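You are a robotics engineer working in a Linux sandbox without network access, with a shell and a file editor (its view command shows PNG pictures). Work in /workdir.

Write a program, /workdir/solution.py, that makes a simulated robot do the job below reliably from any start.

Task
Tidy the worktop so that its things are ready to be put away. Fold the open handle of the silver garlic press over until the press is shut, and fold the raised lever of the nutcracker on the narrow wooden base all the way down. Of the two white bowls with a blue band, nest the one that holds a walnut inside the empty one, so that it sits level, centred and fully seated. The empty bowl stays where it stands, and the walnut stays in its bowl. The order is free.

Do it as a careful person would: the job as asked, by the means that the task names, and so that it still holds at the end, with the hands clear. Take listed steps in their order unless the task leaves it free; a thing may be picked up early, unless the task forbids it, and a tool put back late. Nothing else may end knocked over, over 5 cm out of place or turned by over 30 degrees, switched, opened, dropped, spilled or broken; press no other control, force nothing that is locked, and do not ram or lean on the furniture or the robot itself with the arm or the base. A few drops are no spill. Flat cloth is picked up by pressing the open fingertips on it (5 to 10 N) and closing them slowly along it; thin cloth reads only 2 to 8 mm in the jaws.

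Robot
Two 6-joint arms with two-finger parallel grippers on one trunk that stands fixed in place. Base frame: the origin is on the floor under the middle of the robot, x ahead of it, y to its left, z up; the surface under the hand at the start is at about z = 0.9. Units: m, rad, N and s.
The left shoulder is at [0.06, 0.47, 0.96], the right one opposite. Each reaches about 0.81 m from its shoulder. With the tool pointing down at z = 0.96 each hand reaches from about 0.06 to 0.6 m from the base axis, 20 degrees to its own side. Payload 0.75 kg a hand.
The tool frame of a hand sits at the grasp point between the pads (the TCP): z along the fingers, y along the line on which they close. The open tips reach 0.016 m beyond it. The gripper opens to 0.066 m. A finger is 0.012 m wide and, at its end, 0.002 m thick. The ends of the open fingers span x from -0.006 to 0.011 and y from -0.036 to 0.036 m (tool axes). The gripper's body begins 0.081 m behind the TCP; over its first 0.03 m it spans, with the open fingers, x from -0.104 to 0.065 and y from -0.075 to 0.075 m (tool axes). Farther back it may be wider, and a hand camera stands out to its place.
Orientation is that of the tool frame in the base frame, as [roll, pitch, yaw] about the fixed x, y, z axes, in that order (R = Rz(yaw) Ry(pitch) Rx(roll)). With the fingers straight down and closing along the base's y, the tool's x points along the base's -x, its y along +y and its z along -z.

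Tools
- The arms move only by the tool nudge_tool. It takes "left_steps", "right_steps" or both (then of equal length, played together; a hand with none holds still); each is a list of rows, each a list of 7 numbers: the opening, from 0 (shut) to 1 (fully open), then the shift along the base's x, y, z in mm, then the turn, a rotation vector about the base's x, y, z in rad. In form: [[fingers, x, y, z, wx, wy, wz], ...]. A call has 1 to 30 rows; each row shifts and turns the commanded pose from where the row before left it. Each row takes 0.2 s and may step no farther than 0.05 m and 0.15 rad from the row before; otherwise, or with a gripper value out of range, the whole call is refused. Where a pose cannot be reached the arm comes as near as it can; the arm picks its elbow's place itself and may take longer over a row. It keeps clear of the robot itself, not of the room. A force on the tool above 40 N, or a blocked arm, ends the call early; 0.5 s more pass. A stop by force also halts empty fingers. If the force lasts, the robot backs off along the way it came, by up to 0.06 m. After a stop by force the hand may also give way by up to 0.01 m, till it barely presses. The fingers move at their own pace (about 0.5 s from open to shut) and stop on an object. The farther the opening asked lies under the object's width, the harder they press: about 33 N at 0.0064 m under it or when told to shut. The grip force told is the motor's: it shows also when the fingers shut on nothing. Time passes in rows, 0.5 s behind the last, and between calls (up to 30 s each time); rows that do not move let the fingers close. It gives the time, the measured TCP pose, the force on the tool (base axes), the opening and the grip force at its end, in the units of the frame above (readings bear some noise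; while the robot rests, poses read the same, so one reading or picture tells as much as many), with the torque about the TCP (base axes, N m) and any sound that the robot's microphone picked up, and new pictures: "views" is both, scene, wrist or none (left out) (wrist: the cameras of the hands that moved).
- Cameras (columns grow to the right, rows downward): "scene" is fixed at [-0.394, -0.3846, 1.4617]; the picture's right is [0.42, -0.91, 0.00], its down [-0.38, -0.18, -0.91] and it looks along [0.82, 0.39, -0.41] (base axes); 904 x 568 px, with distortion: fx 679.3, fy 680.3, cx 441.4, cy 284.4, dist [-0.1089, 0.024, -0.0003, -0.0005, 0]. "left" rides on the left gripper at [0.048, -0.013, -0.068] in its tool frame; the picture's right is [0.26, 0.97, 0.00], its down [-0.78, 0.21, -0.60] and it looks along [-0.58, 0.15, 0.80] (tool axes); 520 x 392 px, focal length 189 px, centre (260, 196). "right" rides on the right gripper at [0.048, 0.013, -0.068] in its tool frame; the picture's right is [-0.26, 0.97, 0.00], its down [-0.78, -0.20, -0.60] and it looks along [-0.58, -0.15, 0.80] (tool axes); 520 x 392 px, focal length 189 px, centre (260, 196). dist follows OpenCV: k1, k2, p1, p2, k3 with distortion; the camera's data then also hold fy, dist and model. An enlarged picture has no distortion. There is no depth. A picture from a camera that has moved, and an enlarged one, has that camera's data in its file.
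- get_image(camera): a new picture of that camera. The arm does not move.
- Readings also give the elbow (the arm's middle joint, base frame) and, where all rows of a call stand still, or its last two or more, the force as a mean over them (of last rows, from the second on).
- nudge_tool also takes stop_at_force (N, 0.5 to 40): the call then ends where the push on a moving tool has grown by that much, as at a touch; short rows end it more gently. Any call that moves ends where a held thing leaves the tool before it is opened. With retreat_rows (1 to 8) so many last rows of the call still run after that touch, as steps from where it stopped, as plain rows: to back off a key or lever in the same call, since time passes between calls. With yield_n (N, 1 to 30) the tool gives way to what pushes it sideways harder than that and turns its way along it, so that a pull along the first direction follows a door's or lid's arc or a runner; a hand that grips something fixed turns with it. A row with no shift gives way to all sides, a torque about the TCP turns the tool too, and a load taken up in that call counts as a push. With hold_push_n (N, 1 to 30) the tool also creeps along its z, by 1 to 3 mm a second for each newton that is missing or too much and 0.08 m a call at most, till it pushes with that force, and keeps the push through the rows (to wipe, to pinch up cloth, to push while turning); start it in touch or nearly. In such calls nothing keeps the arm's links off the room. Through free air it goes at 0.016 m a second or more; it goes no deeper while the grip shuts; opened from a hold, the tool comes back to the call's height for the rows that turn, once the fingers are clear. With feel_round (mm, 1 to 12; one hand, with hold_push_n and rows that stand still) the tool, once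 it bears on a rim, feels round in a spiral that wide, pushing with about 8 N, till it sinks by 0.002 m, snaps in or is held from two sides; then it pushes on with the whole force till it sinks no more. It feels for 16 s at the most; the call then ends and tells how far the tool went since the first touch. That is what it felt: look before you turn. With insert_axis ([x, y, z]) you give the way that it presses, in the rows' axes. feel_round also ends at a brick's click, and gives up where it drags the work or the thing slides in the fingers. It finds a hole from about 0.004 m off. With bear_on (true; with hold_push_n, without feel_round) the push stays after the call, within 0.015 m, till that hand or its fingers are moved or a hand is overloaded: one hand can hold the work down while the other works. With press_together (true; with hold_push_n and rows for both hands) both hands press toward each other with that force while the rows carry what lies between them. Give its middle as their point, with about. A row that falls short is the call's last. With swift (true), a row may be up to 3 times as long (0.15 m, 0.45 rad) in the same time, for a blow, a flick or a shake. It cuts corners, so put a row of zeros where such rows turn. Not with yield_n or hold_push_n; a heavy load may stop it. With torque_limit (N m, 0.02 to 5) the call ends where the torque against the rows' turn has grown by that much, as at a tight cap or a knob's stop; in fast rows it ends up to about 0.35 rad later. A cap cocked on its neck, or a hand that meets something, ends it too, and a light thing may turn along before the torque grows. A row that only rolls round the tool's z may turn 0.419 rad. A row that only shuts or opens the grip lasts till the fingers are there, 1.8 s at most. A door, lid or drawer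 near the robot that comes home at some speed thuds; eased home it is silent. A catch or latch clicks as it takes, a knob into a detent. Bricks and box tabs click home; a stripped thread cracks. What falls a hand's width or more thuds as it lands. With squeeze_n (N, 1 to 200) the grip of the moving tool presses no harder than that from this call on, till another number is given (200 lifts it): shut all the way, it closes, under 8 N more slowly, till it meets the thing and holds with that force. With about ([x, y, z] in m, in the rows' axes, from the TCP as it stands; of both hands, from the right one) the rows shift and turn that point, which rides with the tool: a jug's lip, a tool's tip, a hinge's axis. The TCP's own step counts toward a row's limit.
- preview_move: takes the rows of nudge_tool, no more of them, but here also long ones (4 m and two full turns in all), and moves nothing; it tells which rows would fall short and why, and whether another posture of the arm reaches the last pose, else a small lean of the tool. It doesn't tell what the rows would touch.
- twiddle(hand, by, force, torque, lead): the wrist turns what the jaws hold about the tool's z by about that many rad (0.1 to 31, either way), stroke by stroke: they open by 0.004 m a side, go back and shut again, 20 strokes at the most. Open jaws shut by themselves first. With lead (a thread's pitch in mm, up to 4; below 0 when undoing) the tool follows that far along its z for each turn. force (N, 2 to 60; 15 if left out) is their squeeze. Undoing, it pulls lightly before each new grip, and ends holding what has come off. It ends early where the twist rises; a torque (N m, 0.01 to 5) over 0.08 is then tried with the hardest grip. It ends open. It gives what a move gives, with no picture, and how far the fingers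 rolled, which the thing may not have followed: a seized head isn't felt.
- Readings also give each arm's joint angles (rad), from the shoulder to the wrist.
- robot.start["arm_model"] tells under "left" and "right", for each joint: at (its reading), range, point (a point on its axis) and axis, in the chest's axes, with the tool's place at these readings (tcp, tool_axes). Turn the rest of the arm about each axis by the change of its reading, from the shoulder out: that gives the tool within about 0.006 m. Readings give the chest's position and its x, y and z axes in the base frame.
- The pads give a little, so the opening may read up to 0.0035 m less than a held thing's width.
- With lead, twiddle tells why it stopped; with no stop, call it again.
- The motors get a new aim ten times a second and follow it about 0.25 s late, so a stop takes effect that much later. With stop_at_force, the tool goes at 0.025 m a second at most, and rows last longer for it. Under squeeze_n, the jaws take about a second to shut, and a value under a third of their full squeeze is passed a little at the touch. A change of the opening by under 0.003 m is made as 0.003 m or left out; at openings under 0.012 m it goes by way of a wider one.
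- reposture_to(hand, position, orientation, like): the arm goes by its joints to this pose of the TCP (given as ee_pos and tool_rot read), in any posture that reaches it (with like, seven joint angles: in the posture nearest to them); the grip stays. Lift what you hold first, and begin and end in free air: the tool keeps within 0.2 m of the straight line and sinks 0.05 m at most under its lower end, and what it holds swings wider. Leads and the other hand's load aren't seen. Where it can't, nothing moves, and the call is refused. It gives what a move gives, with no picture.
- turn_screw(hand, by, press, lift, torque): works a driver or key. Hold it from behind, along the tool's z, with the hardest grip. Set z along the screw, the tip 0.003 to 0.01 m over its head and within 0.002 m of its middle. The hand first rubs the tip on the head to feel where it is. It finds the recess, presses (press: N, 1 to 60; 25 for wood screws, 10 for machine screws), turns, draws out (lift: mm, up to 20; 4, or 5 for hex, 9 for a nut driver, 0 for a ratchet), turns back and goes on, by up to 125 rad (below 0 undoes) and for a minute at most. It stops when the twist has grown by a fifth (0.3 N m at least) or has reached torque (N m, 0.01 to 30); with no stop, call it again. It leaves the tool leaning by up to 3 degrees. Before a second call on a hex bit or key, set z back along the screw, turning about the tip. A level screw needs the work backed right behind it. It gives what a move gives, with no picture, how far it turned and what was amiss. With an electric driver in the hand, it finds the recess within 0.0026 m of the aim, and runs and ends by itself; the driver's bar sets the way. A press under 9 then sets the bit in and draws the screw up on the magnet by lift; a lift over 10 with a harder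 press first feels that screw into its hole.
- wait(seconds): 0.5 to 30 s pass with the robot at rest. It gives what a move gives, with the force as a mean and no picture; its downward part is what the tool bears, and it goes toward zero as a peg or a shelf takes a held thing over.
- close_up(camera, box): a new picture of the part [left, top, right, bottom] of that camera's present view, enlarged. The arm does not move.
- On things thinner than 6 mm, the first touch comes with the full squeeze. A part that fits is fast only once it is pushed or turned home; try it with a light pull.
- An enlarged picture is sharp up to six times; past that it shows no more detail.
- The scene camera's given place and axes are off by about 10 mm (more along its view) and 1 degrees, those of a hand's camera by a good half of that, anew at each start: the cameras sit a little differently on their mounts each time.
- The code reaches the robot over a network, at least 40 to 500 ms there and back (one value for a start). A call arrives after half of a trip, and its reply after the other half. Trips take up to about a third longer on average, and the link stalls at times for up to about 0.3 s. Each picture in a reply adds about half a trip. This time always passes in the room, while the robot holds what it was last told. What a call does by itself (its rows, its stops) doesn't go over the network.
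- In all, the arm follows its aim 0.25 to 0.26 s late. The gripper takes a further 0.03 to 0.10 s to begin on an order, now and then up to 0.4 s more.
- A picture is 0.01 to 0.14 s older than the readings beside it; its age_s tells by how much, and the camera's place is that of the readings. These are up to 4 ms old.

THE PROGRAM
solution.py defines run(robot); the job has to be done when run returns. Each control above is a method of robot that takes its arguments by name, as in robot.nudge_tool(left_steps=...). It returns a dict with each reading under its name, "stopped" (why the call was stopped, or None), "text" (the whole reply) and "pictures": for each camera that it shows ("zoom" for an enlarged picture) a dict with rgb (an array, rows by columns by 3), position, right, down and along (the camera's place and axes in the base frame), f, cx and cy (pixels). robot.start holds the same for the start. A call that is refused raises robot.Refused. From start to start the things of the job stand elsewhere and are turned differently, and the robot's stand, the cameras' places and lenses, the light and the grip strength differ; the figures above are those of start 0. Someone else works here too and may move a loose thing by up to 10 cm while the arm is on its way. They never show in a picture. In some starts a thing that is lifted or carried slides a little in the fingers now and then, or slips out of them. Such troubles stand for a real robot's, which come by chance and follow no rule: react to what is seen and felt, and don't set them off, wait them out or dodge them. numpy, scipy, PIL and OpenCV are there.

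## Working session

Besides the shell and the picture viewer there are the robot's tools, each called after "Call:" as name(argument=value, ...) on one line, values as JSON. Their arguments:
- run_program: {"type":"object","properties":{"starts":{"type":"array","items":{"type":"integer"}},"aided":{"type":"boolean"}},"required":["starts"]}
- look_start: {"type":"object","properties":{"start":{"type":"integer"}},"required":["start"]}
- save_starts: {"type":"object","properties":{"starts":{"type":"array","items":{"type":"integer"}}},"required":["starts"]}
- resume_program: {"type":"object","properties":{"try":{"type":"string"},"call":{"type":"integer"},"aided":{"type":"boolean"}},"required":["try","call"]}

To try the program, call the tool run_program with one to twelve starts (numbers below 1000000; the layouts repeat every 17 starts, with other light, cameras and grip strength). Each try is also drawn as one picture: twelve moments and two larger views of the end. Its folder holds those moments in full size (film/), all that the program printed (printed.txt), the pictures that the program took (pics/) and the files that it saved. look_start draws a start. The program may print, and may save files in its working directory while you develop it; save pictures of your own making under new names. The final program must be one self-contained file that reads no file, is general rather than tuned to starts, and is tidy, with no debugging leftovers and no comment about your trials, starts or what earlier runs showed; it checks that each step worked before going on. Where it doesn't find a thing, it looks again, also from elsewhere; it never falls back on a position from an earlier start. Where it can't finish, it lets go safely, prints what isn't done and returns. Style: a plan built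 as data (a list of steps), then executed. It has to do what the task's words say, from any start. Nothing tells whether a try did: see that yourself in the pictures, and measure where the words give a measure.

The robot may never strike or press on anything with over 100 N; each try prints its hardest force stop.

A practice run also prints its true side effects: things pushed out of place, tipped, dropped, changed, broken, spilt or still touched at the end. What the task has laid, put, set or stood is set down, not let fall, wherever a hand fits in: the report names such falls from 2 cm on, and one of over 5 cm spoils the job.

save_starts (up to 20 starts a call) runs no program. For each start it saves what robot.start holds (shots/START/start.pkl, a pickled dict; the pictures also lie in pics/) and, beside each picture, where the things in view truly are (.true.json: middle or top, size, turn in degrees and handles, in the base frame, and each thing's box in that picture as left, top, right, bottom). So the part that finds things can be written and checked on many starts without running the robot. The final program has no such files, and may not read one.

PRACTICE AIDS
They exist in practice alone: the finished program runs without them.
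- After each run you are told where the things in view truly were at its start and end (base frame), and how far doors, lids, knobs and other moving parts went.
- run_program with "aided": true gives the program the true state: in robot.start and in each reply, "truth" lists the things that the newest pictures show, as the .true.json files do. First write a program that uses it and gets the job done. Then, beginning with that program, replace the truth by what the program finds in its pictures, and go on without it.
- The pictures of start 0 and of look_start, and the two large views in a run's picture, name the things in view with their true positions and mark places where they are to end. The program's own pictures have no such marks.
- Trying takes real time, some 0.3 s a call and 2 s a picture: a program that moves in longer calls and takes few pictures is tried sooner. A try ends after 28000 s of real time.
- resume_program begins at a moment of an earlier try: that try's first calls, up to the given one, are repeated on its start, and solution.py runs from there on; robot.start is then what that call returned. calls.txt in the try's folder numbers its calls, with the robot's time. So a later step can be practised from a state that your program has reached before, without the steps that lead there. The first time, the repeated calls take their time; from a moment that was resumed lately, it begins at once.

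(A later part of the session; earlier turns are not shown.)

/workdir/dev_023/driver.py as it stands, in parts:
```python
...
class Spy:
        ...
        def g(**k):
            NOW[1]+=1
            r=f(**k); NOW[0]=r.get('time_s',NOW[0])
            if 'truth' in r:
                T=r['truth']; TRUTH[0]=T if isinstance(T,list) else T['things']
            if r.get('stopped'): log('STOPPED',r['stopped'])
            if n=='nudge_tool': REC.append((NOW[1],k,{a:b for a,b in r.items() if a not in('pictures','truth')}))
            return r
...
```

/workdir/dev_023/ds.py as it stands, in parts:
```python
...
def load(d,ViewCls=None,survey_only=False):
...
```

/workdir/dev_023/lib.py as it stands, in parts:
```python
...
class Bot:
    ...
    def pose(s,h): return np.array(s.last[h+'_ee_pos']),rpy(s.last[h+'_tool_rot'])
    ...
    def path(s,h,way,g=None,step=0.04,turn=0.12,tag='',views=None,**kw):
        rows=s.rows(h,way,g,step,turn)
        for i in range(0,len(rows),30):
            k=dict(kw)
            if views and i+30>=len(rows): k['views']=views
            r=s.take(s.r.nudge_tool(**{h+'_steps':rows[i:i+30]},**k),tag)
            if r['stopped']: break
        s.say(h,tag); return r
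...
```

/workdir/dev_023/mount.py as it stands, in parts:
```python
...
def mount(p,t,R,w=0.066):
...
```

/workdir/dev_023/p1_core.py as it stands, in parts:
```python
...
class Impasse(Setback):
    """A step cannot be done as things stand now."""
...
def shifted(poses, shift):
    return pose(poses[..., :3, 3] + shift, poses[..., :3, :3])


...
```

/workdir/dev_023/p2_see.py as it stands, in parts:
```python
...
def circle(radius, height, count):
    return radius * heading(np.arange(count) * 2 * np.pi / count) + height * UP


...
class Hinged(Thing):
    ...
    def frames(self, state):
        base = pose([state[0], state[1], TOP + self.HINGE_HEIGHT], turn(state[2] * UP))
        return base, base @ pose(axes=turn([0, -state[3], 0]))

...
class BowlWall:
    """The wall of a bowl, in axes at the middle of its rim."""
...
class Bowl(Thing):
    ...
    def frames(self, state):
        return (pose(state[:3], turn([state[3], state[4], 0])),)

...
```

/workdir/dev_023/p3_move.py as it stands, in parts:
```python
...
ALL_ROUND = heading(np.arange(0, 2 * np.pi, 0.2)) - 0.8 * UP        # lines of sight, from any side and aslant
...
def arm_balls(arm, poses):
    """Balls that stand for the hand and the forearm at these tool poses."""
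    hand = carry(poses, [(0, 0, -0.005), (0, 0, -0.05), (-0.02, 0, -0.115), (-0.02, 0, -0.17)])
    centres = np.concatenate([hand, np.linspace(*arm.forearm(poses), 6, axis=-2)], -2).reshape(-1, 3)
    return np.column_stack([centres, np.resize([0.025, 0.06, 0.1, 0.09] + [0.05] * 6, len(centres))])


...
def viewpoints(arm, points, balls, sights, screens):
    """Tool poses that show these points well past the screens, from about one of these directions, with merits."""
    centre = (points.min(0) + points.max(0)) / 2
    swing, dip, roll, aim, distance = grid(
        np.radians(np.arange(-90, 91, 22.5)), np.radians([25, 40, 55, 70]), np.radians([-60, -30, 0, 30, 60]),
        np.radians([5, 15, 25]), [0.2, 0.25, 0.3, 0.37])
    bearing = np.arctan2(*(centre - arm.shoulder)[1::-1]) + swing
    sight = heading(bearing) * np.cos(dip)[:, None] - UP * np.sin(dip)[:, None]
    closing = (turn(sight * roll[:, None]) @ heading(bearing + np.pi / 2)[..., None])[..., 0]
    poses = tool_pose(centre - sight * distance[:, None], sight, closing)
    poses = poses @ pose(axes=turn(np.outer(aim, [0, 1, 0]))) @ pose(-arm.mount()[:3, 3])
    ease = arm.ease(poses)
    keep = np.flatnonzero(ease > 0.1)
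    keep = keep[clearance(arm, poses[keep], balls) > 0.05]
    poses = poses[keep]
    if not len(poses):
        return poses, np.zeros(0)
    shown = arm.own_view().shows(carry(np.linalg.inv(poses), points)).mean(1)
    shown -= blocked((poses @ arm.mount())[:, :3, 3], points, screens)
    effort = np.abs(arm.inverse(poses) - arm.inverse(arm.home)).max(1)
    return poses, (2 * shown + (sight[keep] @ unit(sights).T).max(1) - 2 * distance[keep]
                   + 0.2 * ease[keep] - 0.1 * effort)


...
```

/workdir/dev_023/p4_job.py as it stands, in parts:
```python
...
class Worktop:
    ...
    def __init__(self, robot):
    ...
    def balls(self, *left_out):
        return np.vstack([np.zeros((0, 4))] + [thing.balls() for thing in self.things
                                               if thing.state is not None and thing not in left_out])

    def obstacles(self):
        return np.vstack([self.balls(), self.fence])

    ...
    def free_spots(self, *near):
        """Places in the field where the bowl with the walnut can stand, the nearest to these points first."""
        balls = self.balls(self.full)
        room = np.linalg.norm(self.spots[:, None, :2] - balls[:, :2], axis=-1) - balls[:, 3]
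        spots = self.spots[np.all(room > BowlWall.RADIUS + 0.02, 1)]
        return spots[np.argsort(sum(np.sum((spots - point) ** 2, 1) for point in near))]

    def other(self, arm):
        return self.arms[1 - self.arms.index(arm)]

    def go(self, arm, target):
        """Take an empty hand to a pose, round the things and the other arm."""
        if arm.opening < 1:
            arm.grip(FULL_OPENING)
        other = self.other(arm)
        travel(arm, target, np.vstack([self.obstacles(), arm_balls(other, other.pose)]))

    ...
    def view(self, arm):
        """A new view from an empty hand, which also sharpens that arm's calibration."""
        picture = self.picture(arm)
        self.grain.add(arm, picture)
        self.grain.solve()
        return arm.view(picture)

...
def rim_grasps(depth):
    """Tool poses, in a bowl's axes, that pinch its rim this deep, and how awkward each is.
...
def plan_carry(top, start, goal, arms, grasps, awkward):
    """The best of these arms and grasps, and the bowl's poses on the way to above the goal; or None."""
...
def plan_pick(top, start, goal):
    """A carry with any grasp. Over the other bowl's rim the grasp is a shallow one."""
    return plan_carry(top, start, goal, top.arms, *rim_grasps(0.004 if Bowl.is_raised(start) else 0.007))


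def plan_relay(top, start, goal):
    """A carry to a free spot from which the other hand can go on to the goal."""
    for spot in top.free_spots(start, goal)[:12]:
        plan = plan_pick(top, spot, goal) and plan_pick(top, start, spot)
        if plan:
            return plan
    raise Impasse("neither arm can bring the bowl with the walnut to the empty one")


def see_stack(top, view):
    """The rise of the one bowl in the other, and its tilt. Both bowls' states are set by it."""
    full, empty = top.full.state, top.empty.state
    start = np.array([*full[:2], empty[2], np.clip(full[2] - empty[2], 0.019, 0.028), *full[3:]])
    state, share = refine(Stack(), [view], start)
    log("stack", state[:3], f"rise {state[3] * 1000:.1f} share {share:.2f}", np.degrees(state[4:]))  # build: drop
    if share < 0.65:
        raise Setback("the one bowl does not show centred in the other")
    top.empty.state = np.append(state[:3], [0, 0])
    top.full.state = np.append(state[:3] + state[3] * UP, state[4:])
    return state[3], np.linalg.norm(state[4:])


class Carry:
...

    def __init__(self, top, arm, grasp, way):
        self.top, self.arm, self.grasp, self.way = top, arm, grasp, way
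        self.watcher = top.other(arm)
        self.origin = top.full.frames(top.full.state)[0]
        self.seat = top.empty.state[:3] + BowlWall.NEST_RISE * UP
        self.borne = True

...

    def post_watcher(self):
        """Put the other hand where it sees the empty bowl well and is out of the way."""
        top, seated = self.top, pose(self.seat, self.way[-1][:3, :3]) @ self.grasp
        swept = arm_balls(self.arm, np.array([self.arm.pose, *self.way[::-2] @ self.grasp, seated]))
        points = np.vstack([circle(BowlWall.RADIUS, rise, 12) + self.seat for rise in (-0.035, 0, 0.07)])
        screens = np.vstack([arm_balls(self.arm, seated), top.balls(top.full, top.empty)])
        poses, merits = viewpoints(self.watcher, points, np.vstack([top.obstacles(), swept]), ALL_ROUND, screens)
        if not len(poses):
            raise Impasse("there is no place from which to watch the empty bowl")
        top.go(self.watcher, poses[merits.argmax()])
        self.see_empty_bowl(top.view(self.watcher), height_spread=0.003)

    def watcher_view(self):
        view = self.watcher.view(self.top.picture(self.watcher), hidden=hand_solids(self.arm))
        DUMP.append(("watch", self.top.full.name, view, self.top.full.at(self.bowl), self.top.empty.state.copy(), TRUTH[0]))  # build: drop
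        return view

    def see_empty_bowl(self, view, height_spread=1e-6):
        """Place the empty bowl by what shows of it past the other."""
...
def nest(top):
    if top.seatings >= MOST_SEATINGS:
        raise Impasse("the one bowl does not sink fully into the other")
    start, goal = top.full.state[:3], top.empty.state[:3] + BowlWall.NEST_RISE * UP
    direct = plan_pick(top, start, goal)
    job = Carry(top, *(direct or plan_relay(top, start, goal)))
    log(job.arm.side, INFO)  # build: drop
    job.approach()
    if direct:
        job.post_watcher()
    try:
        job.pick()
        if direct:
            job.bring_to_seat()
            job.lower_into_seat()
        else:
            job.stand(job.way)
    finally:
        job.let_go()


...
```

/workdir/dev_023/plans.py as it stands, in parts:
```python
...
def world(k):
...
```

Call:
run_program(starts=[165,166,167,168], aided=true)

```text
start 165: the program ran to its end; ended at 341 s after 149 calls; force stops 0; side effects: none; picture: runs/024_start165/film.png
truly, at the start (base frame, m): garlic press handle middle [0.39, 0.086, 0.966], turned to 150.0 degrees (shut 0.0, open 150.0); nutcracker lever middle [0.608, -0.218, 1.105], turned to -79.9 degrees (shut -80.0, open 7.0); bowl middle [0.327, -0.153, 0.935], turned -90.0 degrees; coffee mill crank middle [0.61, -0.402, 1.103], turned to 0.0 degrees (shut 0.0, open 360.0); garlic press middle [0.39, 0.231, 0.914], turned -90.0 degrees; sponge middle [0.43, -0.73, 0.916]; walnut middle [0.326, -0.164, 0.918], turned -91.0 degrees; kitchen scale tare button middle [0.564, -0.645, 0.919], slid to -0.0 (shut 0.0, open 0.002); lever nutcracker middle [0.53, -0.218, 0.936], turned -90.0 degrees; coffee mill middle [0.68, -0.39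, 0.99], turned -80.0 degrees; coffee mill drawer middle [0.67, -0.392, 0.929], slid to 0.0 (shut 0.0, open 0.075); orange half middle [0.615, 0.674, 0.931], turned -50.0 degrees; kitchen scale middle [0.65, -0.59, 0.909], turned -90.0 degrees
truly, at the end (base frame, m): garlic press handle middle [0.39, 0.217, 0.931], turned to -0.0 degrees (shut 0.0, open 150.0); nutcracker lever middle [0.489, -0.218, 0.945], turned to 7.0 degrees (shut -80.0, open 7.0); bowl middle [0.327, -0.153, 0.935], turned -90.0 degrees; coffee mill crank middle [0.61, -0.402, 1.103], turned to 0.0 degrees (shut 0.0, open 360.0); garlic press middle [0.39, 0.231, 0.914], turned -89.0 degrees; sponge middle [0.43, -0.73, 0.916]; walnut middle [0.326, -0.164, 0.918], turned -91.0 degrees; kitchen scale tare button middle [0.564, -0.645, 0.919], slid to -0.0 (shut 0.0, open 0.002); lever nutcracker middle [0.53, -0.218, 0.936], turned -90.0 degrees; coffee mill middle [0.68, -0.39, 0.99], turned -80.0 degrees; coffee mill drawer middle [0.67, -0.392, 0.929], slid to 0.0 (shut 0.0, open 0.075); kitchen scale middle [0.65, -0.59, 0.909], turned -90.0 degrees; orange half middle [0.615, 0.674, 0.931], turned -50.0 degrees
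truly, parts that move: garlic press handle turns from 0 (shut) to 150 (open) degrees: 150 at the start, -0 to 150 on the way, -0 at the end; nutcracker lever turns from -80 (shut) to 7 (open) degrees: -79.9 at the start, -79.9 to 7 on the way, 7 at the end; coffee mill crank turns from 0 (shut) to 360 (open) degrees: 0 at the start, 0 to 0 on the way, 0 at the end; kitchen scale tare button slides from 0 (shut) to 2 (open) mm: -0 at the start, -0 to -0 on the way, -0 at the end; coffee mill drawer slides from 0 (shut) to 75 (open) mm: 0 at the start, 0 to 0 on the way, 0 at the end; top linen drawer slides from 0 (shut) to 400 (open) mm: 0 at the start, 0 to 0 on the way, 0 at the end; pepper mill top turns from 0 (shut) to 360 (open) degrees: -0 at the start, -0 to -0 on the way, -0 at the end; salt mill top turns from 0 (shut) to 360 (open) degrees: -0 at the start, -0 to -0 on the way, -0 at the end
Setback in folding the nutcracker's lever down: neither arm can swing the handle of the nutcracker
Setback in shutting the garlic press: the garlic press no longer shows where it was
Setback in nesting the bowls: there is no place from which to watch the empty bowl
Setback in nesting the bowls: there is no place from which to watch the empty bowl
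Not done: nesting the bowls

start 166: the program ran to its end; ended at 553 s after 257 calls; force stops 0; side effects: none; picture: runs/024_start166/film.png
truly, at the start (base frame, m): garlic press handle middle [0.39, 0.075, 0.966], turned to 150.0 degrees (shut 0.0, open 150.0); nutcracker lever middle [0.608, -0.229, 1.105], turned to -79.9 degrees (shut -80.0, open 7.0); bowl middle [0.327, -0.164, 0.935], turned -90.0 degrees; coffee mill crank middle [0.61, -0.402, 1.103], turned to 0.0 degrees (shut 0.0, open 360.0); garlic press middle [0.39, 0.22, 0.914], turned -90.0 degrees; sponge middle [0.43, -0.73, 0.916]; walnut middle [0.326, -0.175, 0.918], turned -91.0 degrees; kitchen scale tare button middle [0.564, -0.645, 0.919], slid to -0.0 (shut 0.0, open 0.002); lever nutcracker middle [0.53, -0.229, 0.936], turned -90.0 degrees; orange half middle [0.615, 0.663, 0.931], turned -50.0 degrees; coffee mill middle [0.68, -0.39, 0.99], turned -80.0 degrees; coffee mill drawer middle [0.67, -0.392, 0.929], slid to 0.0 (shut 0.0, open 0.075); kitchen scale middle [0.65, -0.59, 0.909], turned -90.0 degrees
truly, at the end (base frame, m): garlic press handle middle [0.39, 0.206, 0.931], turned to -0.0 degrees (shut 0.0, open 150.0); nutcracker lever middle [0.489, -0.229, 0.945], turned to 7.0 degrees (shut -80.0, open 7.0); bowl middle [0.526, 0.009, 0.953], turned -79.0 degrees; coffee mill crank middle [0.61, -0.402, 1.103], turned to 0.0 degrees (shut 0.0, open 360.0); sponge middle [0.43, -0.73, 0.916]; garlic press middle [0.39, 0.22, 0.914], turned -90.0 degrees; kitchen scale tare button middle [0.564, -0.645, 0.919], slid to -0.0 (shut 0.0, open 0.002); lever nutcracker middle [0.53, -0.229, 0.936], turned -90.0 degrees; coffee mill middle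 [0.68, -0.39, 0.99], turned -80.0 degrees; kitchen scale middle [0.65, -0.59, 0.909], turned -90.0 degrees; coffee mill drawer middle [0.67, -0.392, 0.929], slid to 0.0 (shut 0.0, open 0.075); washing-up liquid bottle flip cap middle [0.629, -0.79, 1.107], turned to -0.0 degrees (shut 0.0, open 140.0)
truly, parts that move: garlic press handle turns from 0 (shut) to 150 (open) degrees: 150 at the start, -0 to 150 on the way, -0 at the end; nutcracker lever turns from -80 (shut) to 7 (open) degrees: -79.9 at the start, -79.9 to 7 on the way, 7 at the end; coffee mill crank turns from 0 (shut) to 360 (open) degrees: 0 at the start, 0 to 0 on the way, 0 at the end; kitchen scale tare button slides from 0 (shut) to 2 (open) mm: -0 at the start, -0 to -0 on the way, -0 at the end; coffee mill drawer slides from 0 (shut) to 75 (open) mm: 0 at the start, 0 to 0 on the way, 0 at the end; top linen drawer slides from 0 (shut) to 400 (open) mm: 0 at the start, 0 to 0 on the way, 0 at the end; pepper mill top turns from 0 (shut) to 360 (open) degrees: -0 at the start, -0 to -0 on the way, -0 at the end; washing-up liquid bottle flip cap turns from 0 (shut) to 140 (open) degrees: -0 at the start, -0 to -0 on the way, -0 at the end
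Setback in folding the nutcracker's lever down: the nutcracker no longer shows where it was
Setback in shutting the garlic press: the garlic press no longer shows where it was
Setback in nesting the bowls: the bowl with the walnut no longer shows where it was
Setback in nesting the bowls: the empty bowl no longer shows where it was

start 167: the program ran to its end; ended at 554 s after 241 calls; force stops 0; side effects: none; picture: runs/024_start167/film.png
truly, at the start (base frame, m): garlic press handle middle [0.421, 0.084, 0.966], turned to 150.0 degrees (shut 0.0, open 150.0); nutcracker lever middle [0.639, -0.22, 1.105], turned to -79.9 degrees (shut -80.0, open 7.0); bowl middle [0.358, -0.155, 0.935], turned -90.0 degrees; coffee mill crank middle [0.66, -0.452, 1.103], turned to 0.0 degrees (shut 0.0, open 360.0); garlic press middle [0.421, 0.229, 0.914], turned -90.0 degrees; walnut middle [0.357, -0.166, 0.918], turned -91.0 degrees; sponge middle [0.48, -0.78, 0.916]; lever nutcracker middle [0.561, -0.22, 0.936], turned -90.0 degrees
truly, at the end (base frame, m): garlic press handle middle [0.42, 0.216, 0.931], turned to -0.0 degrees (shut 0.0, open 150.0); nutcracker lever middle [0.52, -0.22, 0.945], turned to 7.0 degrees (shut -80.0, open 7.0); bowl middle [0.612, 0.149, 0.953], turned -101.0 degrees; coffee mill crank middle [0.66, -0.452, 1.103], turned to 0.0 degrees (shut 0.0, open 360.0); garlic press middle [0.42, 0.229, 0.914], turned -88.0 degrees; sponge middle [0.48, -0.78, 0.916]; lever nutcracker middle [0.561, -0.22, 0.936], turned -90.0 degrees
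truly, parts that move: garlic press handle turns from 0 (shut) to 150 (open) degrees: 150 at the start, -0 to 150 on the way, -0 at the end; nutcracker lever turns from -80 (shut) to 7 (open) degrees: -79.9 at the start, -79.9 to 7 on the way, 7 at the end; coffee mill crank turns from 0 (shut) to 360 (open) degrees: 0 at the start, 0 to 0 on the way, 0 at the end; top linen drawer slides from 0 (shut) to 400 (open) mm: 0 at the start, 0 to 0 on the way, 0 at the end; coffee mill drawer slides from 0 (shut) to 75 (open) mm: 0 at the start, 0 to 0 on the way, 0 at the end; pepper mill top turns from 0 (shut) to 360 (open) degrees: -0 at the start, -0 to -0 on the way, -0 at the end; citrus press lever turns from -75 (shut) to 8 (open) degrees: -74.9 at the start, -74.9 to -74.9 on the way, -74.9 at the end
Setback in folding the nutcracker's lever down: the nutcracker no longer shows where it was
Setback in shutting the garlic press: the garlic press no longer shows where it was
Setback in nesting the bowls: the bowl with the walnut no longer shows where it was
Setback in nesting the bowls: the empty bowl no longer shows where it was

start 168: the program ran to its end; ended at 594 s after 281 calls; force stops 0; side effects: none; picture: runs/024_start168/film.png
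truly, at the start (base frame, m): garlic press handle middle [0.44, 0.084, 0.966], turned to 150.0 degrees (shut 0.0, open 150.0); nutcracker lever middle [0.658, -0.22, 1.105], turned to -79.9 degrees (shut -80.0, open 7.0); bowl middle [0.377, -0.155, 0.935], turned -90.0 degrees; coffee mill crank middle [0.66, -0.402, 1.103], turned to 0.0 degrees (shut 0.0, open 360.0); garlic press middle [0.44, 0.229, 0.914], turned -90.0 degrees; sponge middle [0.48, -0.73, 0.916]; walnut middle [0.376, -0.166, 0.918], turned -91.0 degrees
truly, at the end (base frame, m): garlic press handle middle [0.441, 0.215, 0.931], turned to -0.0 degrees (shut 0.0, open 150.0); nutcracker lever middle [0.539, -0.22, 0.945], turned to 7.0 degrees (shut -80.0, open 7.0); bowl middle [0.587, 0.045, 0.953], turned -91.0 degrees; coffee mill crank middle [0.66, -0.402, 1.103], turned to 0.0 degrees (shut 0.0, open 360.0); garlic press middle [0.441, 0.229, 0.914], turned -91.0 degrees; sponge middle [0.48, -0.73, 0.916]; kitchen scale tare button middle [0.614, -0.645, 0.919], slid to -0.0 (shut 0.0, open 0.002)
truly, parts that move: garlic press handle turns from 0 (shut) to 150 (open) degrees: 150 at the start, -0 to 150 on the way, -0 at the end; nutcracker lever turns from -80 (shut) to 7 (open) degrees: -79.9 at the start, -79.9 to 7 on the way, 7 at the end; coffee mill crank turns from 0 (shut) to 360 (open) degrees: 0 at the start, 0 to 0 on the way, 0 at the end; kitchen scale tare button slides from 0 (shut) to 2 (open) mm: -0 at the start, -0 to -0 on the way, -0 at the end; top linen drawer slides from 0 (shut) to 400 (open) mm: 0 at the start, 0 to 0 on the way, 0 at the end; coffee mill drawer slides from 0 (shut) to 75 (open) mm: 0 at the start, 0 to 0 on the way, 0 at the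 end; washing-up liquid bottle flip cap turns from 0 (shut) to 140 (open) degrees: -0 at the start, -0 to -0 on the way, -0 at the end; pepper mill top turns from 0 (shut) to 360 (open) degrees: -0 at the start, -0 to -0 on the way, -0 at the end
Setback in folding the nutcracker's lever down: the nutcracker no longer shows where it was
Setback in shutting the garlic press: the garlic press no longer shows where it was
Setback in nesting the bowls: the bowl with the walnut no longer shows where it was
Setback in nesting the bowls: the empty bowl no longer shows where it was
```

```bash
cd /workdir; grep -v "score" runs/024_start165/log.txt | cut -c1-190; for s in 166 167 168; do echo == $s; grep -E "FAULT|SETBACK|confirm|STOPPED|stack|width" runs/024_start$s/log.txt | cut -c1-150; done
```

```text
[34s #23]    walnut [0.582 0.129 0.971] 0.0
[34s #23]    walnut [ 0.331 -0.158  0.971] 0.64061916
[61s #26] angle nutcracker 80.39246143595203
[61s #26] FAULT nutcracker [-0.067  0.016]
[61s #26] SETBACK neither arm can swing the handle of the nutcracker
[72s #29] angle garlic press 150.17178249127227
[72s #29] FAULT garlic press [ 0.011 -0.086]
[72s #29] left [ 0.779 -0.414 -0.472] [ 0.707 -0.016 -0.707] [array([1.   , 0.021, 0.013, 0.212])]
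[87s #32] confirm garlic press share 0.00 moved 2.4
[87s #32] SETBACK the garlic press no longer shows where it was
[101s #35] angle garlic press 150.25456123906042
[101s #35] left [ 0.869  0.157 -0.47 ] [ 0.766 -0.013 -0.643] [array([1.   , 0.027, 0.025, 0.176])]
[118s #39] confirm garlic press share 0.41 moved 1.3
[125s #45] confirm garlic press share 0.30 moved 2.4
[193s #86] angle garlic press 1.071617454871389
[202s #89] FAULT full [ 0.029 -0.036]
[202s #89] left [array([0.582, 0.032, 0.023, 0.033]), array([179.,  15.])]
[216s #94] SETBACK there is no place from which to watch the empty bowl
[216s #94]    walnut [ 0.36  -0.193  0.971] 0.013223206
[230s #98]    walnut [ 0.332 -0.158  0.971] 0.5353668
[236s #100] angle nutcracker 80.09483693287149
[236s #100] right [ 0.595  0.635 -0.492] [ 0.141  0.641 -0.754] [array([0.905, 0.024, 0.025, 0.011])]
[252s #105] confirm nutcracker share 0.37 moved 1.0
[260s #111] confirm nutcracker share 0.30 moved 1.2
[311s #140] angle nutcracker -7.342488724529277
[318s #142] FAULT empty [0.068 0.058]
[318s #142] left [array([0.846, 0.048, 0.033, 0.024]), array([178.,  30.])]
[333s #147] SETBACK there is no place from which to watch the empty bowl
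[341s #149] cpu 47.248972630999994
== 166
[114s #49] FAULT nutcracker [-0.01  -0.047]
[131s #54] confirm nutcracker share 0.01 moved 3.5
[131s #54] SETBACK the nutcracker no longer shows where it was
[154s #61] confirm nutcracker share 0.45 moved 0.8
[162s #67] confirm nutcracker share 0.13 moved 1.5
[228s #99] FAULT garlic press [-0.014 -0.05 ]
[246s #104] confirm garlic press share 0.00 moved 1.4
[246s #104] SETBACK the garlic press no longer shows where it was
[279s #112] confirm garlic press share 0.42 moved 2.0
[287s #118] confirm garlic press share 0.37 moved 2.2
[368s #162] FAULT full [ 0.069 -0.026]
[381s #167] confirm bowl with the walnut share 0.02 moved 2.7
[388s #171] SETBACK the bowl with the walnut no longer shows where it was
[399s #174] FAULT empty [-0.044  0.019]
[412s #179] confirm bowl with the walnut share 0.46 moved 1.0
[418s #183] confirm bowl with the walnut share 0.41 moved 2.1
[422s #186] width 0.0058
[462s #206] SETBACK the empty bowl no longer shows where it was
[488s #216] confirm bowl with the walnut share 0.44 moved 2.0
[494s #220] confirm bowl with the walnut share 0.40 moved 4.2
[498s #223] width 0.0046
[530s #248] stack [0.526 0.009 0.97 ] rise 18.0 share 0.95 [0.498 0.168]
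[547s #256] stack [0.527 0.007 0.97 ] rise 18.0 share 0.92 [-0.043 -0.253]
== 167
[67s #26] FAULT nutcracker [0.054 0.048]
[81s #29] confirm nutcracker share 0.04 moved 5.4
[81s #29] SETBACK the nutcracker no longer shows where it was
[111s #35] confirm nutcracker share 0.36 moved 0.5
[120s #41] confirm nutcracker share 0.15 moved 1.0
[188s #73] FAULT garlic press [-0.043 -0.021]
[206s #78] confirm garlic press share 0.00 moved 4.1
[206s #78] SETBACK the garlic press no longer shows where it was
[237s #84] confirm garlic press share 0.41 moved 2.5
[246s #90] confirm garlic press share 0.41 moved 2.9
[333s #135] FAULT full [ 0.017 -0.056]
[357s #144] confirm bowl with the walnut share 0.02 moved 1.4
[364s #148] SETBACK the bowl with the walnut no longer shows where it was
[378s #152] FAULT empty [-0.056  0.058]
[399s #160] confirm bowl with the walnut share 0.32 moved 1.1
[405s #164] confirm bowl with the walnut share 0.39 moved 0.7
[410s #167] width 0.0036
[450s #188] SETBACK the empty bowl no longer shows where it was
[483s #199] confirm bowl with the walnut share 0.41 moved 0.7
[489s #203] confirm bowl with the walnut share 0.42 moved 1.3
[493s #206] width 0.0056
[529s #232] stack [0.612 0.155 0.971] rise 18.3 share 0.92 [-0.29  -0.198]
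[548s #240] stack [0.613 0.155 0.968] rise 18.2 share 0.88 [-1.023  0.149]
== 168
[65s #26] FAULT nutcracker [-0.005  0.042]
[79s #29] confirm nutcracker share 0.00 moved 5.1
[79s #29] SETBACK the nutcracker no longer shows where it was
[107s #35] confirm nutcracker share 0.39 moved 1.6
[115s #41] confirm nutcracker share 0.16 moved 1.5
[182s #73] FAULT garlic press [ 0.033 -0.073]
[200s #78] confirm garlic press share 0.12 moved 3.6
[200s #78] SETBACK the garlic press no longer shows where it was
[232s #85] confirm garlic press share 0.25 moved 1.1
[245s #94] confirm garlic press share 0.40 moved 2.9
[325s #138] FAULT full [-0.046 -0.034]
[345s #145] confirm bowl with the walnut share 0.03 moved 1.0
[352s #149] SETBACK the bowl with the walnut no longer shows where it was
[365s #154] FAULT empty [0.054 0.036]
[384s #160] confirm bowl with the walnut share 0.37 moved 2.8
[389s #164] confirm bowl with the walnut share 0.27 moved 1.3
[395s #168] width 0.0042
[430s #188] SETBACK the empty bowl no longer shows where it was
[508s #222] confirm bowl with the walnut share 0.40 moved 1.7
[513s #226] confirm bowl with the walnut share 0.37 moved 1.7
[518s #229] width 0.0035
[546s #251] stack [0.593 0.049 0.97 ] rise 28.1 share 0.89 [ 0.242 -0.285]
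[551s #254] width 0.0035
[571s #272] stack [0.593 0.051 0.969] rise 18.4 share 0.88 [ 0.974 -0.054]
[588s #280] stack [0.592 0.049 0.969] rise 17.8 share 0.96 [-0.115  0.141]
```

```bash
cd /workdir; cat > dev/d14.py <<'EOF'
import sys,pickle,glob; sys.path.insert(0,'/workdir/dev')
from p4_job import *
n=0
for d in sorted(glob.glob('/workdir/runs/0[12]*')):
    try: D=pickle.load(open(d+'/dump.pkl','rb'))
    except Exception as e: continue
    seen={}; out=set(); picked=False
    for e in D:
        T=e[-1]
        if not isinstance(T,list): continue
        if e[0]=='watch': picked=True
        for t in T:
            p=t.get('centre') or t.get('top')
            if p is None or 'handle' in t['name'] or t['name'].endswith('lever') or t['name'] in('orange half',): continue
            key=t['name']+('' if 'centre' in t else ' top')
            if key in('bowl','walnut','bowl top') and picked: continue
            p=np.array(p)
            if key in seen and min(np.linalg.norm(p-q) for q in seen[key])>.012: out.add((key,tuple(seen[key][-1].round(3)),tuple(p.round(3))))
            seen.setdefault(key,[]).append(p)
    n+=bool(seen)
    if out: print(d[-12:],[(k,list(map(float,a)),list(map(float,b))) for k,a,b in out])
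print(n,'runs with truth')
EOF
python3 dev/d14.py | cut -c1-260
cat > dev/moved.py <<'EOF'
import sys; sys.path.insert(0,'/workdir/dev')
from plans import *
from multiprocessing import Pool
def case(n):
    rng=np.random.default_rng(n); top=world(n%17)
    for th in(top.nutcracker,top.press): th.state[3]=th.DOWN
    th=[top.full,top.empty][n//17%2]
    base=th.state.copy()
    for _ in range(100):
        a=rng.uniform(0,6.28); th.state=base.copy(); th.state[:2]+=rng.uniform(.05,.1)*np.array([np.cos(a),np.sin(a)])
        b=top.balls(th)
        if (np.linalg.norm(b[:,:2]-th.state[:2],axis=1)-b[:,3]).min()>.075 and .26<th.state[0]<.73: break
    return top,th
def post(top,arm,grasp,way):
    seat=top.empty.state[:3]+[0,0,.018]; seated=pose(seat,way[-1][:3,:3])@grasp
    swept=arm_balls(arm,np.array([shifted(top.full.frames(top.full.state)[0]@grasp,.06*UP),*way[::-2]@grasp,seated]))
    points=np.vstack([circle(.07,r,12)+seat for r in(-.035,0,.07)]); screens=np.vstack([arm_balls(arm,seated),top.balls(top.full,top.empty)])
    poses,merits=viewpoints(top.other(arm),points,np.vstack([top.obstacles(),swept]),ALL_ROUND,screens)
    return f'{len(poses)}/{merits.max():.2f}' if len(poses) else 'NOPOST'
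def one(n):
    top,th=case(n); s,g=top.full.state[:3],top.empty.state[:3]+[0,0,.018]
    out=[]
    for arms in (top.arms,top.arms[:1],top.arms[1:]):
        p=plan_carry(top,s,g,arms,*rim_grasps(.007)); out.append(p[0].side[0]+' '+post(top,*p) if p else 'NONE')
    return f'{n} {th.name[:5]} {s[:2]} {g[:2]} {out}'
if __name__=='__main__':
    with Pool(6) as P:
        for l in P.imap(one,range(68)): print(l)
EOF
nproc; OMP_NUM_THREADS=1 timeout 550 python3 dev/moved.py
```

```text
018_start129 [('bowl', [0.427, -0.245, 0.935], [0.571, -0.056, 0.935])]
018_start135 [('bowl', [0.327, -0.104, 0.935], [0.684, 0.093, 0.935])]
018_start141 [('bowl', [0.327, -0.162, 0.935], [0.5, -0.008, 0.935])]
018_start143 [('bowl', [0.377, -0.162, 0.935], [0.643, 0.15, 0.935])]
019_start122 [('bowl', [0.327, -0.239, 0.935], [0.507, 0.038, 0.935])]
019_start125 [('bowl', [0.377, -0.084, 0.935], [0.598, 0.138, 0.935])]
019_start141 [('bowl', [0.327, -0.162, 0.935], [0.5, -0.008, 0.935])]
020_start136 [('bowl', [0.287, -0.305, 0.935], [0.631, -0.101, 0.935])]
020_start138 [('bowl', [0.377, -0.192, 0.935], [0.66, -0.044, 0.935])]
020_start140 [('bowl', [0.377, -0.212, 0.935], [0.638, -0.104, 0.935])]
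020_start144 [('bowl', [0.327, -0.155, 0.935], [0.509, -0.024, 0.935])]
020_start145 [('bowl', [0.309, -0.105, 0.935], [0.646, 0.065, 0.935])]
020_start147 [('bowl', [0.327, -0.246, 0.935], [0.62, -0.098, 0.935])]
020_start148 [('garlic press', [0.387, 0.231, 0.914], [0.365, 0.23, 0.914]), ('bowl', [0.327, -0.153, 0.935], [0.574, 0.137, 0.935])]
020_start150 [('bowl', [0.358, -0.155, 0.935], [0.611, 0.15, 0.935])]
021_start137 [('bowl', [0.427, -0.251, 0.935], [0.666, -0.146, 0.935])]
021_start138 [('bowl', [0.377, -0.192, 0.935], [0.66, -0.044, 0.935])]
021_start140 [('bowl', [0.377, -0.212, 0.935], [0.638, -0.104, 0.935])]
021_start148 [('bowl', [0.327, -0.153, 0.935], [0.574, 0.137, 0.935])]
021_start149 [('bowl', [0.327, -0.164, 0.935], [0.525, 0.013, 0.935])]
021_start151 [('bowl', [0.377, -0.155, 0.935], [0.568, 0.031, 0.935])]
022_start152 [('bowl', [0.327, -0.104, 0.935], [0.684, 0.093, 0.935])]
022_start153 [('bowl', [0.287, -0.305, 0.935], [0.631, -0.101, 0.935])]
022_start154 [('bowl', [0.427, -0.251, 0.935], [0.666, -0.146, 0.935])]
022_start155 [('bowl', [0.377, -0.192, 0.935], [0.66, -0.044, 0.935])]
022_start157 [('bowl', [0.377, -0.212, 0.935], [0.638, -0.104, 0.935])]
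022_start158 [('bowl', [0.327, -0.162, 0.935], [0.5, -0.008, 0.935])]
023_start146 [('bowl', [0.427, -0.245, 0.935], [0.571, -0.056, 0.935])]
023_start154 [('bowl', [0.427, -0.251, 0.935], [0.666, -0.146, 0.935])]
023_start160 [('bowl', [0.377, -0.162, 0.935], [0.643, 0.15, 0.935])]
023_start161 [('bowl', [0.327, -0.155, 0.935], [0.509, -0.024, 0.935])]
023_start162 [('bowl', [0.309, -0.105, 0.935], [0.646, 0.065, 0.935])]
023_start164 [('bowl', [0.327, -0.246, 0.935], [0.62, -0.098, 0.935])]
024_start165 [('bowl', [0.327, -0.153, 0.935], [0.574, 0.137, 0.935])]
024_start166 [('bowl', [0.327, -0.164, 0.935], [0.525, 0.013, 0.935])]
024_start167 [('bowl', [0.358, -0.155, 0.935], [0.611, 0.15, 0.935])]
024_start168 [('bowl', [0.377, -0.155, 0.935], [0.568, 0.031, 0.935])]
39 runs with truth
2
0 bowl  [ 0.28 -0.36] [ 0.63 -0.1 ] ['r 55/1.94', 'NONE', 'r 55/1.94']
1 bowl  [ 0.33 -0.26] [ 0.67 -0.14] ['r 34/1.98', 'NONE', 'r 34/1.98']
2 bowl  [ 0.37 -0.13] [ 0.66 -0.05] ['r 90/2.19', 'NONE', 'r 90/2.19']
3 bowl  [ 0.27 -0.23] [0.51 0.04] ['r 315/2.47', 'l 79/2.31', 'r 315/2.47']
4 bowl  [ 0.32 -0.25] [ 0.64 -0.1 ] ['r 83/2.22', 'NONE', 'r 83/2.22']
5 bowl  [ 0.26 -0.17] [ 0.51 -0.  ] ['r 300/2.56', 'l 129/2.37', 'r 300/2.56']
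6 bowl  [ 0.31 -0.1 ] [0.59 0.15] ['l 13/1.82', 'l 13/1.82', 'NONE']
7 bowl  [ 0.31 -0.23] [0.65 0.14] ['l 6/1.75', 'l 6/1.75', 'NONE']
8 bowl  [ 0.28 -0.07] [ 0.51 -0.02] ['r 278/2.56', 'l 205/2.48', 'r 278/2.56']
9 bowl  [ 0.29 -0.2 ] [0.64 0.06] ['l 12/2.16', 'l 12/2.16', 'NONE']
10 bowl  [ 0.37 -0.25] [ 0.57 -0.06] ['r 155/2.20', 'NONE', 'r 155/2.20']
11 bowl  [ 0.29 -0.28] [ 0.61 -0.11] ['r 87/2.29', 'NONE', 'r 87/2.29']
12 bowl  [ 0.33 -0.06] [0.57 0.15] ['l 16/2.13', 'l 16/2.13', 'NONE']
13 bowl  [ 0.29 -0.2 ] [0.52 0.02] ['r 301/2.55', 'l 56/2.41', 'r 301/2.55']
14 bowl  [ 0.33 -0.24] [0.61 0.14] ['l 7/1.91', 'l 7/1.91', 'NONE']
15 bowl  [ 0.34 -0.24] [0.57 0.04] ['r 199/2.24', 'l 30/2.31', 'r 199/2.24']
16 bowl  [ 0.26 -0.13] [0.69 0.09] ['l 21/2.09', 'l 21/2.09', 'NONE']
17 empty [ 0.29 -0.3 ] [ 0.66 -0.15] ['r 42/2.13', 'NONE', 'r 42/2.13']
18 empty [ 0.43 -0.25] [ 0.6  -0.09] ['r 99/2.05', 'NONE', 'r 99/2.05']
19 empty [ 0.38 -0.19] [ 0.57 -0.01] ['r 171/2.18', 'l 41/2.41', 'r 171/2.18']
20 empty [ 0.33 -0.24] [0.5  0.11] ['r 324/2.31', 'l 12/2.16', 'r 324/2.31']
21 empty [ 0.38 -0.21] [ 0.59 -0.08] ['r 133/2.32', 'l 97/2.42', 'r 133/2.32']
22 empty [ 0.33 -0.16] [0.47 0.04] ['r 358/2.39', 'l 62/2.40', 'r 358/2.39']
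23 empty [ 0.38 -0.08] [0.56 0.07] ['l 25/2.01', 'l 25/2.01', 'r 241/2.28']
24 empty [ 0.38 -0.16] [0.62 0.2 ] ['l NOPOST', 'l NOPOST', 'NONE']
25 empty [ 0.33 -0.15] [0.54 0.02] ['l 68/2.37', 'l 68/2.37', 'r 291/2.56']
26 empty [ 0.31 -0.1 ] [0.58 0.06] ['l 50/2.28', 'l 50/2.28', 'r 193/2.24']
27 empty [ 0.43 -0.24] [ 0.55 -0.12] ['r 108/2.13', 'NONE', 'r 108/2.13']
28 empty [ 0.33 -0.25] [ 0.61 -0.16] ['r 25/1.70', 'NONE', 'r 25/1.70']
29 empty [ 0.33 -0.15] [0.65 0.17] ['l 1/1.87', 'l 1/1.87', 'NONE']
30 empty [ 0.33 -0.16] [0.53 0.09] ['l 26/2.35', 'l 26/2.35', 'r 389/2.47']
31 empty [ 0.36 -0.15] [0.65 0.11] ['l 7/2.11', 'l 7/2.11', 'NONE']
32 empty [ 0.38 -0.15] [0.61 0.1 ] ['l 21/2.05', 'l 21/2.05', 'NONE']
33 empty [ 0.33 -0.1 ] [0.61 0.11] ['l 18/2.18', 'l 18/2.18', 'NONE']
34 bowl  [ 0.29 -0.22] [ 0.63 -0.1 ] ['r 65/2.22', 'NONE', 'r 65/2.22']
35 bowl  [ 0.39 -0.19] [ 0.67 -0.14] ['r 37/1.98', 'NONE', 'r 37/1.98']
36 bowl  [ 0.41 -0.13] [ 0.66 -0.05] ['r 90/2.19', 'NONE', 'r 90/2.19']
37 bowl  [ 0.3  -0.32] [0.51 0.04] ['r 223/2.26', 'NONE', 'r 223/2.26']
38 bowl  [ 0.31 -0.21] [ 0.64 -0.1 ] ['r 76/2.22', 'NONE', 'r 76/2.22']
39 bowl  [ 0.34 -0.1 ] [ 0.51 -0.  ] ['r 320/2.56', 'l 147/2.56', 'r 320/2.56']
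40 bowl  [ 0.37 -0.17] [0.59 0.15] ['l 8/2.10', 'l 8/2.10', 'NONE']
41 bowl  [ 0.3  -0.17] [0.65 0.14] ['l 7/1.71', 'l 7/1.71', 'NONE']
42 bowl  [ 0.26 -0.09] [ 0.51 -0.02] ['r 285/2.56', 'l 194/2.48', 'r 285/2.56']
43 bowl  [ 0.28 -0.15] [0.64 0.06] ['l 25/2.16', 'l 25/2.16', 'NONE']
44 bowl  [ 0.35 -0.19] [ 0.57 -0.06] ['r 157/2.37', 'l 123/2.19', 'r 157/2.37']
45 bowl  [ 0.26 -0.31] [ 0.61 -0.11] ['r 39/1.90', 'NONE', 'r 39/1.90']
46 bowl  [ 0.32 -0.07] [0.57 0.15] ['l 14/2.13', 'l 14/2.13', 'NONE']
47 bowl  [ 0.32 -0.25] [0.52 0.02] ['r 240/2.28', 'l 41/2.30', 'r 240/2.28']
48 bowl  [ 0.3 -0.1] [0.61 0.14] ['l 16/2.13', 'l 16/2.13', 'NONE']
49 bowl  [ 0.33 -0.09] [0.57 0.04] ['l 94/2.46', 'l 94/2.46', 'r 190/2.24']
50 bowl  [ 0.33 -0.02] [0.69 0.09] ['l 32/2.09', 'l 32/2.09', 'NONE']
51 empty [ 0.29 -0.3 ] [ 0.69 -0.12] ['r 30/1.91', 'NONE', 'r 30/1.91']
52 empty [ 0.43 -0.25] [ 0.62 -0.15] ['r 35/1.82', 'NONE', 'r 35/1.82']
53 empty [ 0.38 -0.19] [0.61 0.03] ['l 32/2.25', 'l 32/2.25', 'r 213/2.38']
54 empty [ 0.33 -0.24] [0.52 0.11] ['r 217/2.20', 'l 1/2.02', 'r 217/2.20']
55 empty [ 0.38 -0.21] [ 0.65 -0.04] ['r 67/1.99', 'NONE', 'r 67/1.99']
56 empty [ 0.33 -0.16] [ 0.5  -0.05] ['r 284/2.43', 'l 140/2.46', 'r 284/2.43']
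57 empty [ 0.38 -0.08] [0.56 0.08] ['l 30/2.05', 'l 30/2.05', 'r 342/2.50']
58 empty [ 0.38 -0.16] [0.62 0.23] ['l NOPOST', 'l NOPOST', 'NONE']
59 empty [ 0.33 -0.15] [0.56 0.03] ['l 57/2.22', 'l 57/2.22', 'r 270/2.56']
60 empty [ 0.31 -0.1 ] [0.62 0.11] ['l 25/2.22', 'l 25/2.22', 'NONE']
61 empty [ 0.43 -0.24] [ 0.53 -0.14] ['r 98/2.15', 'NONE', 'r 98/2.15']
62 empty [ 0.33 -0.25] [ 0.54 -0.17] ['r 66/2.13', 'NONE', 'r 66/2.13']
63 empty [ 0.33 -0.15] [0.48 0.11] ['l 16/2.18', 'l 16/2.18', 'r 391/2.34']
64 empty [ 0.33 -0.16] [ 0.59 -0.01] ['r 192/2.32', 'l 79/2.39', 'r 192/2.32']
65 empty [ 0.36 -0.15] [0.68 0.17] ['l NOPOST', 'l NOPOST', 'NONE']
66 empty [ 0.38 -0.15] [ 0.64 -0.  ] ['r 164/2.34', 'l 48/2.28', 'r 164/2.34']
67 empty [ 0.33 -0.1 ] [0.64 0.11] ['l 15/2.14', 'l 15/2.14', 'NONE']
```

```bash
cd /workdir; python3 - <<'EOF'
p='dev/p4_job.py'; s=open(p).read()
old=s[s.index('def plan_relay(top, start, goal):'):s.index('def see_stack(top, view):')]
new='''def plan_seating(top, start, goal):
    """A carry into the empty bowl, and a post clear of it from which the other hand sees that bowl well; or None."""
    plan = plan_pick(top, start, goal)
    if plan is None:
        return None
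    arm, grasp, way = plan
    above, seated = pose(start + 0.06 * UP) @ grasp, pose(goal, way[-1][:3, :3]) @ grasp
    swept = arm_balls(arm, np.array([above, *way[::-2] @ grasp, seated]))
    points = np.vstack([circle(BowlWall.RADIUS, rise, 12) + goal for rise in (-0.035, 0, 0.07)])
    screens = np.vstack([arm_balls(arm, seated), top.balls(top.full, top.empty)])
    posts, merits = viewpoints(top.other(arm), points, np.vstack([top.obstacles(), swept]), ALL_ROUND, screens)
    return (*plan, posts[merits.argmax()]) if len(posts) else None


def plan_relay(top, start, goal):
    """A carry to a free spot from which the bowl can go on into the empty one."""
    for spot in top.free_spots(start, goal, goal)[:24:2]:
        plan = plan_seating(top, spot, goal) and plan_pick(top, start, spot)
        if plan:
            return plan
    raise Impasse("neither arm can bring the bowl with the walnut to the empty one")


'''
s=s.replace(old,new)
s=s.replace('''    def __init__(self, top, arm, grasp, way):
        self.top, self.arm, self.grasp, self.way = top, arm, grasp, way
''','''    def __init__(self, top, arm, grasp, way, post=None):
        self.top, self.arm, self.grasp, self.way, self.post = top, arm, grasp, way, post
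''')
old=s[s.index('    def post_watcher(self):'):s.index('    def watcher_view(self):')]
new='''    def post_watcher(self):
        self.top.go(self.watcher, self.post)
        self.see_empty_bowl(self.top.view(self.watcher), height_spread=0.003)

'''
s=s.replace(old,new)
s=s.replace("    direct = plan_pick(top, start, goal)\n","    direct = plan_seating(top, start, goal)\n")
open(p,'w').write(s)
EOF
cat > dev/moved2.py <<'EOF'
import sys; sys.path.insert(0,'/workdir/dev')
from moved import *
for n in map(int,sys.argv[1:]):
    top,th=case(n); s,g=top.full.state[:3],top.empty.state[:3]+[0,0,.018]; t=time.time()
    p=plan_seating(top,s,g)
    if p: print(n,'direct',p[0].side,p[3][:3,3]); continue
    try: p=plan_relay(top,s,g); print(n,'relay',s,g,p[0].side,p[2][-1][:3,3],'%.0fs'%(time.time()-t))
    except Setback as e: print(n,e,'%.0fs'%(time.time()-t))
EOF
OMP_NUM_THREADS=1 python3 dev/moved2.py 24 58 65 29 7 14
```

```text
24 relay [ 0.38 -0.16  0.97] [0.62 0.2  0.99] right [ 0.42 -0.01  1.  ] 4s
58 neither arm can bring the bowl with the walnut to the empty one 6s
65 relay [ 0.36 -0.15  0.97] [0.68 0.17 0.99] left [0.56 0.04 1.  ] 1s
29 direct left [ 0.55 -0.06  1.17]
7 direct left [ 0.55 -0.09  1.17]
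14 direct left [ 0.58 -0.06  1.11]
```

```bash
cd /workdir; sed -i 's/np.radians(\[5, 15, 25\]), \[0.2, 0.25, 0.3, 0.37\])/np.radians([5, 15, 25]), [0.2, 0.25, 0.3, 0.37, 0.44])/' dev/p3_move.py; grep -n "0.44" dev/p3_move.py
cat > dev/moved3.py <<'EOF'
import sys; sys.path.insert(0,'/workdir/dev')
from moved import *
def rep(tag,top):
    s,g=top.full.state[:3],top.empty.state[:3]+[0,0,.018]
    p=plan_seating(top,s,g)
    if p: print(tag,g[:2],'direct',p[0].side,'dist %.2f'%np.linalg.norm((p[3]@top.other(p[0]).mount())[:3,3]-g),post(top,*p[:3])); return
    try: p=plan_relay(top,s,g); print(tag,'relay',s,g,p[0].side,p[2][-1][:3,3])
    except Setback as e: print(tag,e)
for n in (24,58,65,29): rep(f'case {n}',case(n)[0])
for k in range(17):
    top=world(k)
    for th in(top.nutcracker,top.press): th.state[3]=th.DOWN
    rep(f'layout {k}',top)
EOF
OMP_NUM_THREADS=1 python3 dev/moved3.py
```

```text
89:        np.radians([5, 15, 25]), [0.2, 0.25, 0.3, 0.37, 0.44])
case 24 [0.62 0.2 ] direct left dist 0.45 6/1.61
case 58 [0.62 0.23] direct left dist 0.45 2/1.63
case 65 [0.68 0.17] direct left dist 0.45 5/1.78
case 29 [0.65 0.17] direct left dist 0.38 8/1.87
layout 0 [ 0.63 -0.1 ] direct right dist 0.26 103/2.22
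layout 1 [ 0.67 -0.14] direct right dist 0.31 75/2.03
layout 2 [ 0.66 -0.05] direct right dist 0.26 148/2.19
layout 3 [0.51 0.04] direct right dist 0.26 315/2.26
layout 4 [ 0.64 -0.1 ] direct right dist 0.31 136/2.22
layout 5 [ 0.51 -0.  ] direct right dist 0.21 323/2.33
layout 6 [0.59 0.15] direct left dist 0.31 26/1.99
layout 7 [0.65 0.14] direct left dist 0.38 11/2.13
layout 8 [ 0.51 -0.02] direct right dist 0.21 378/2.50
layout 9 [0.64 0.06] direct left dist 0.31 60/2.18
layout 10 [ 0.57 -0.06] direct right dist 0.26 216/2.15
layout 11 [ 0.61 -0.11] direct right dist 0.26 123/2.18
layout 12 [0.57 0.15] direct left dist 0.31 23/2.07
layout 13 [0.52 0.02] direct right dist 0.21 344/2.28
layout 14 [0.61 0.14] direct left dist 0.31 22/1.91
layout 15 [0.57 0.04] direct left dist 0.31 70/2.42
layout 16 [0.69 0.09] direct left dist 0.38 40/2.03
```

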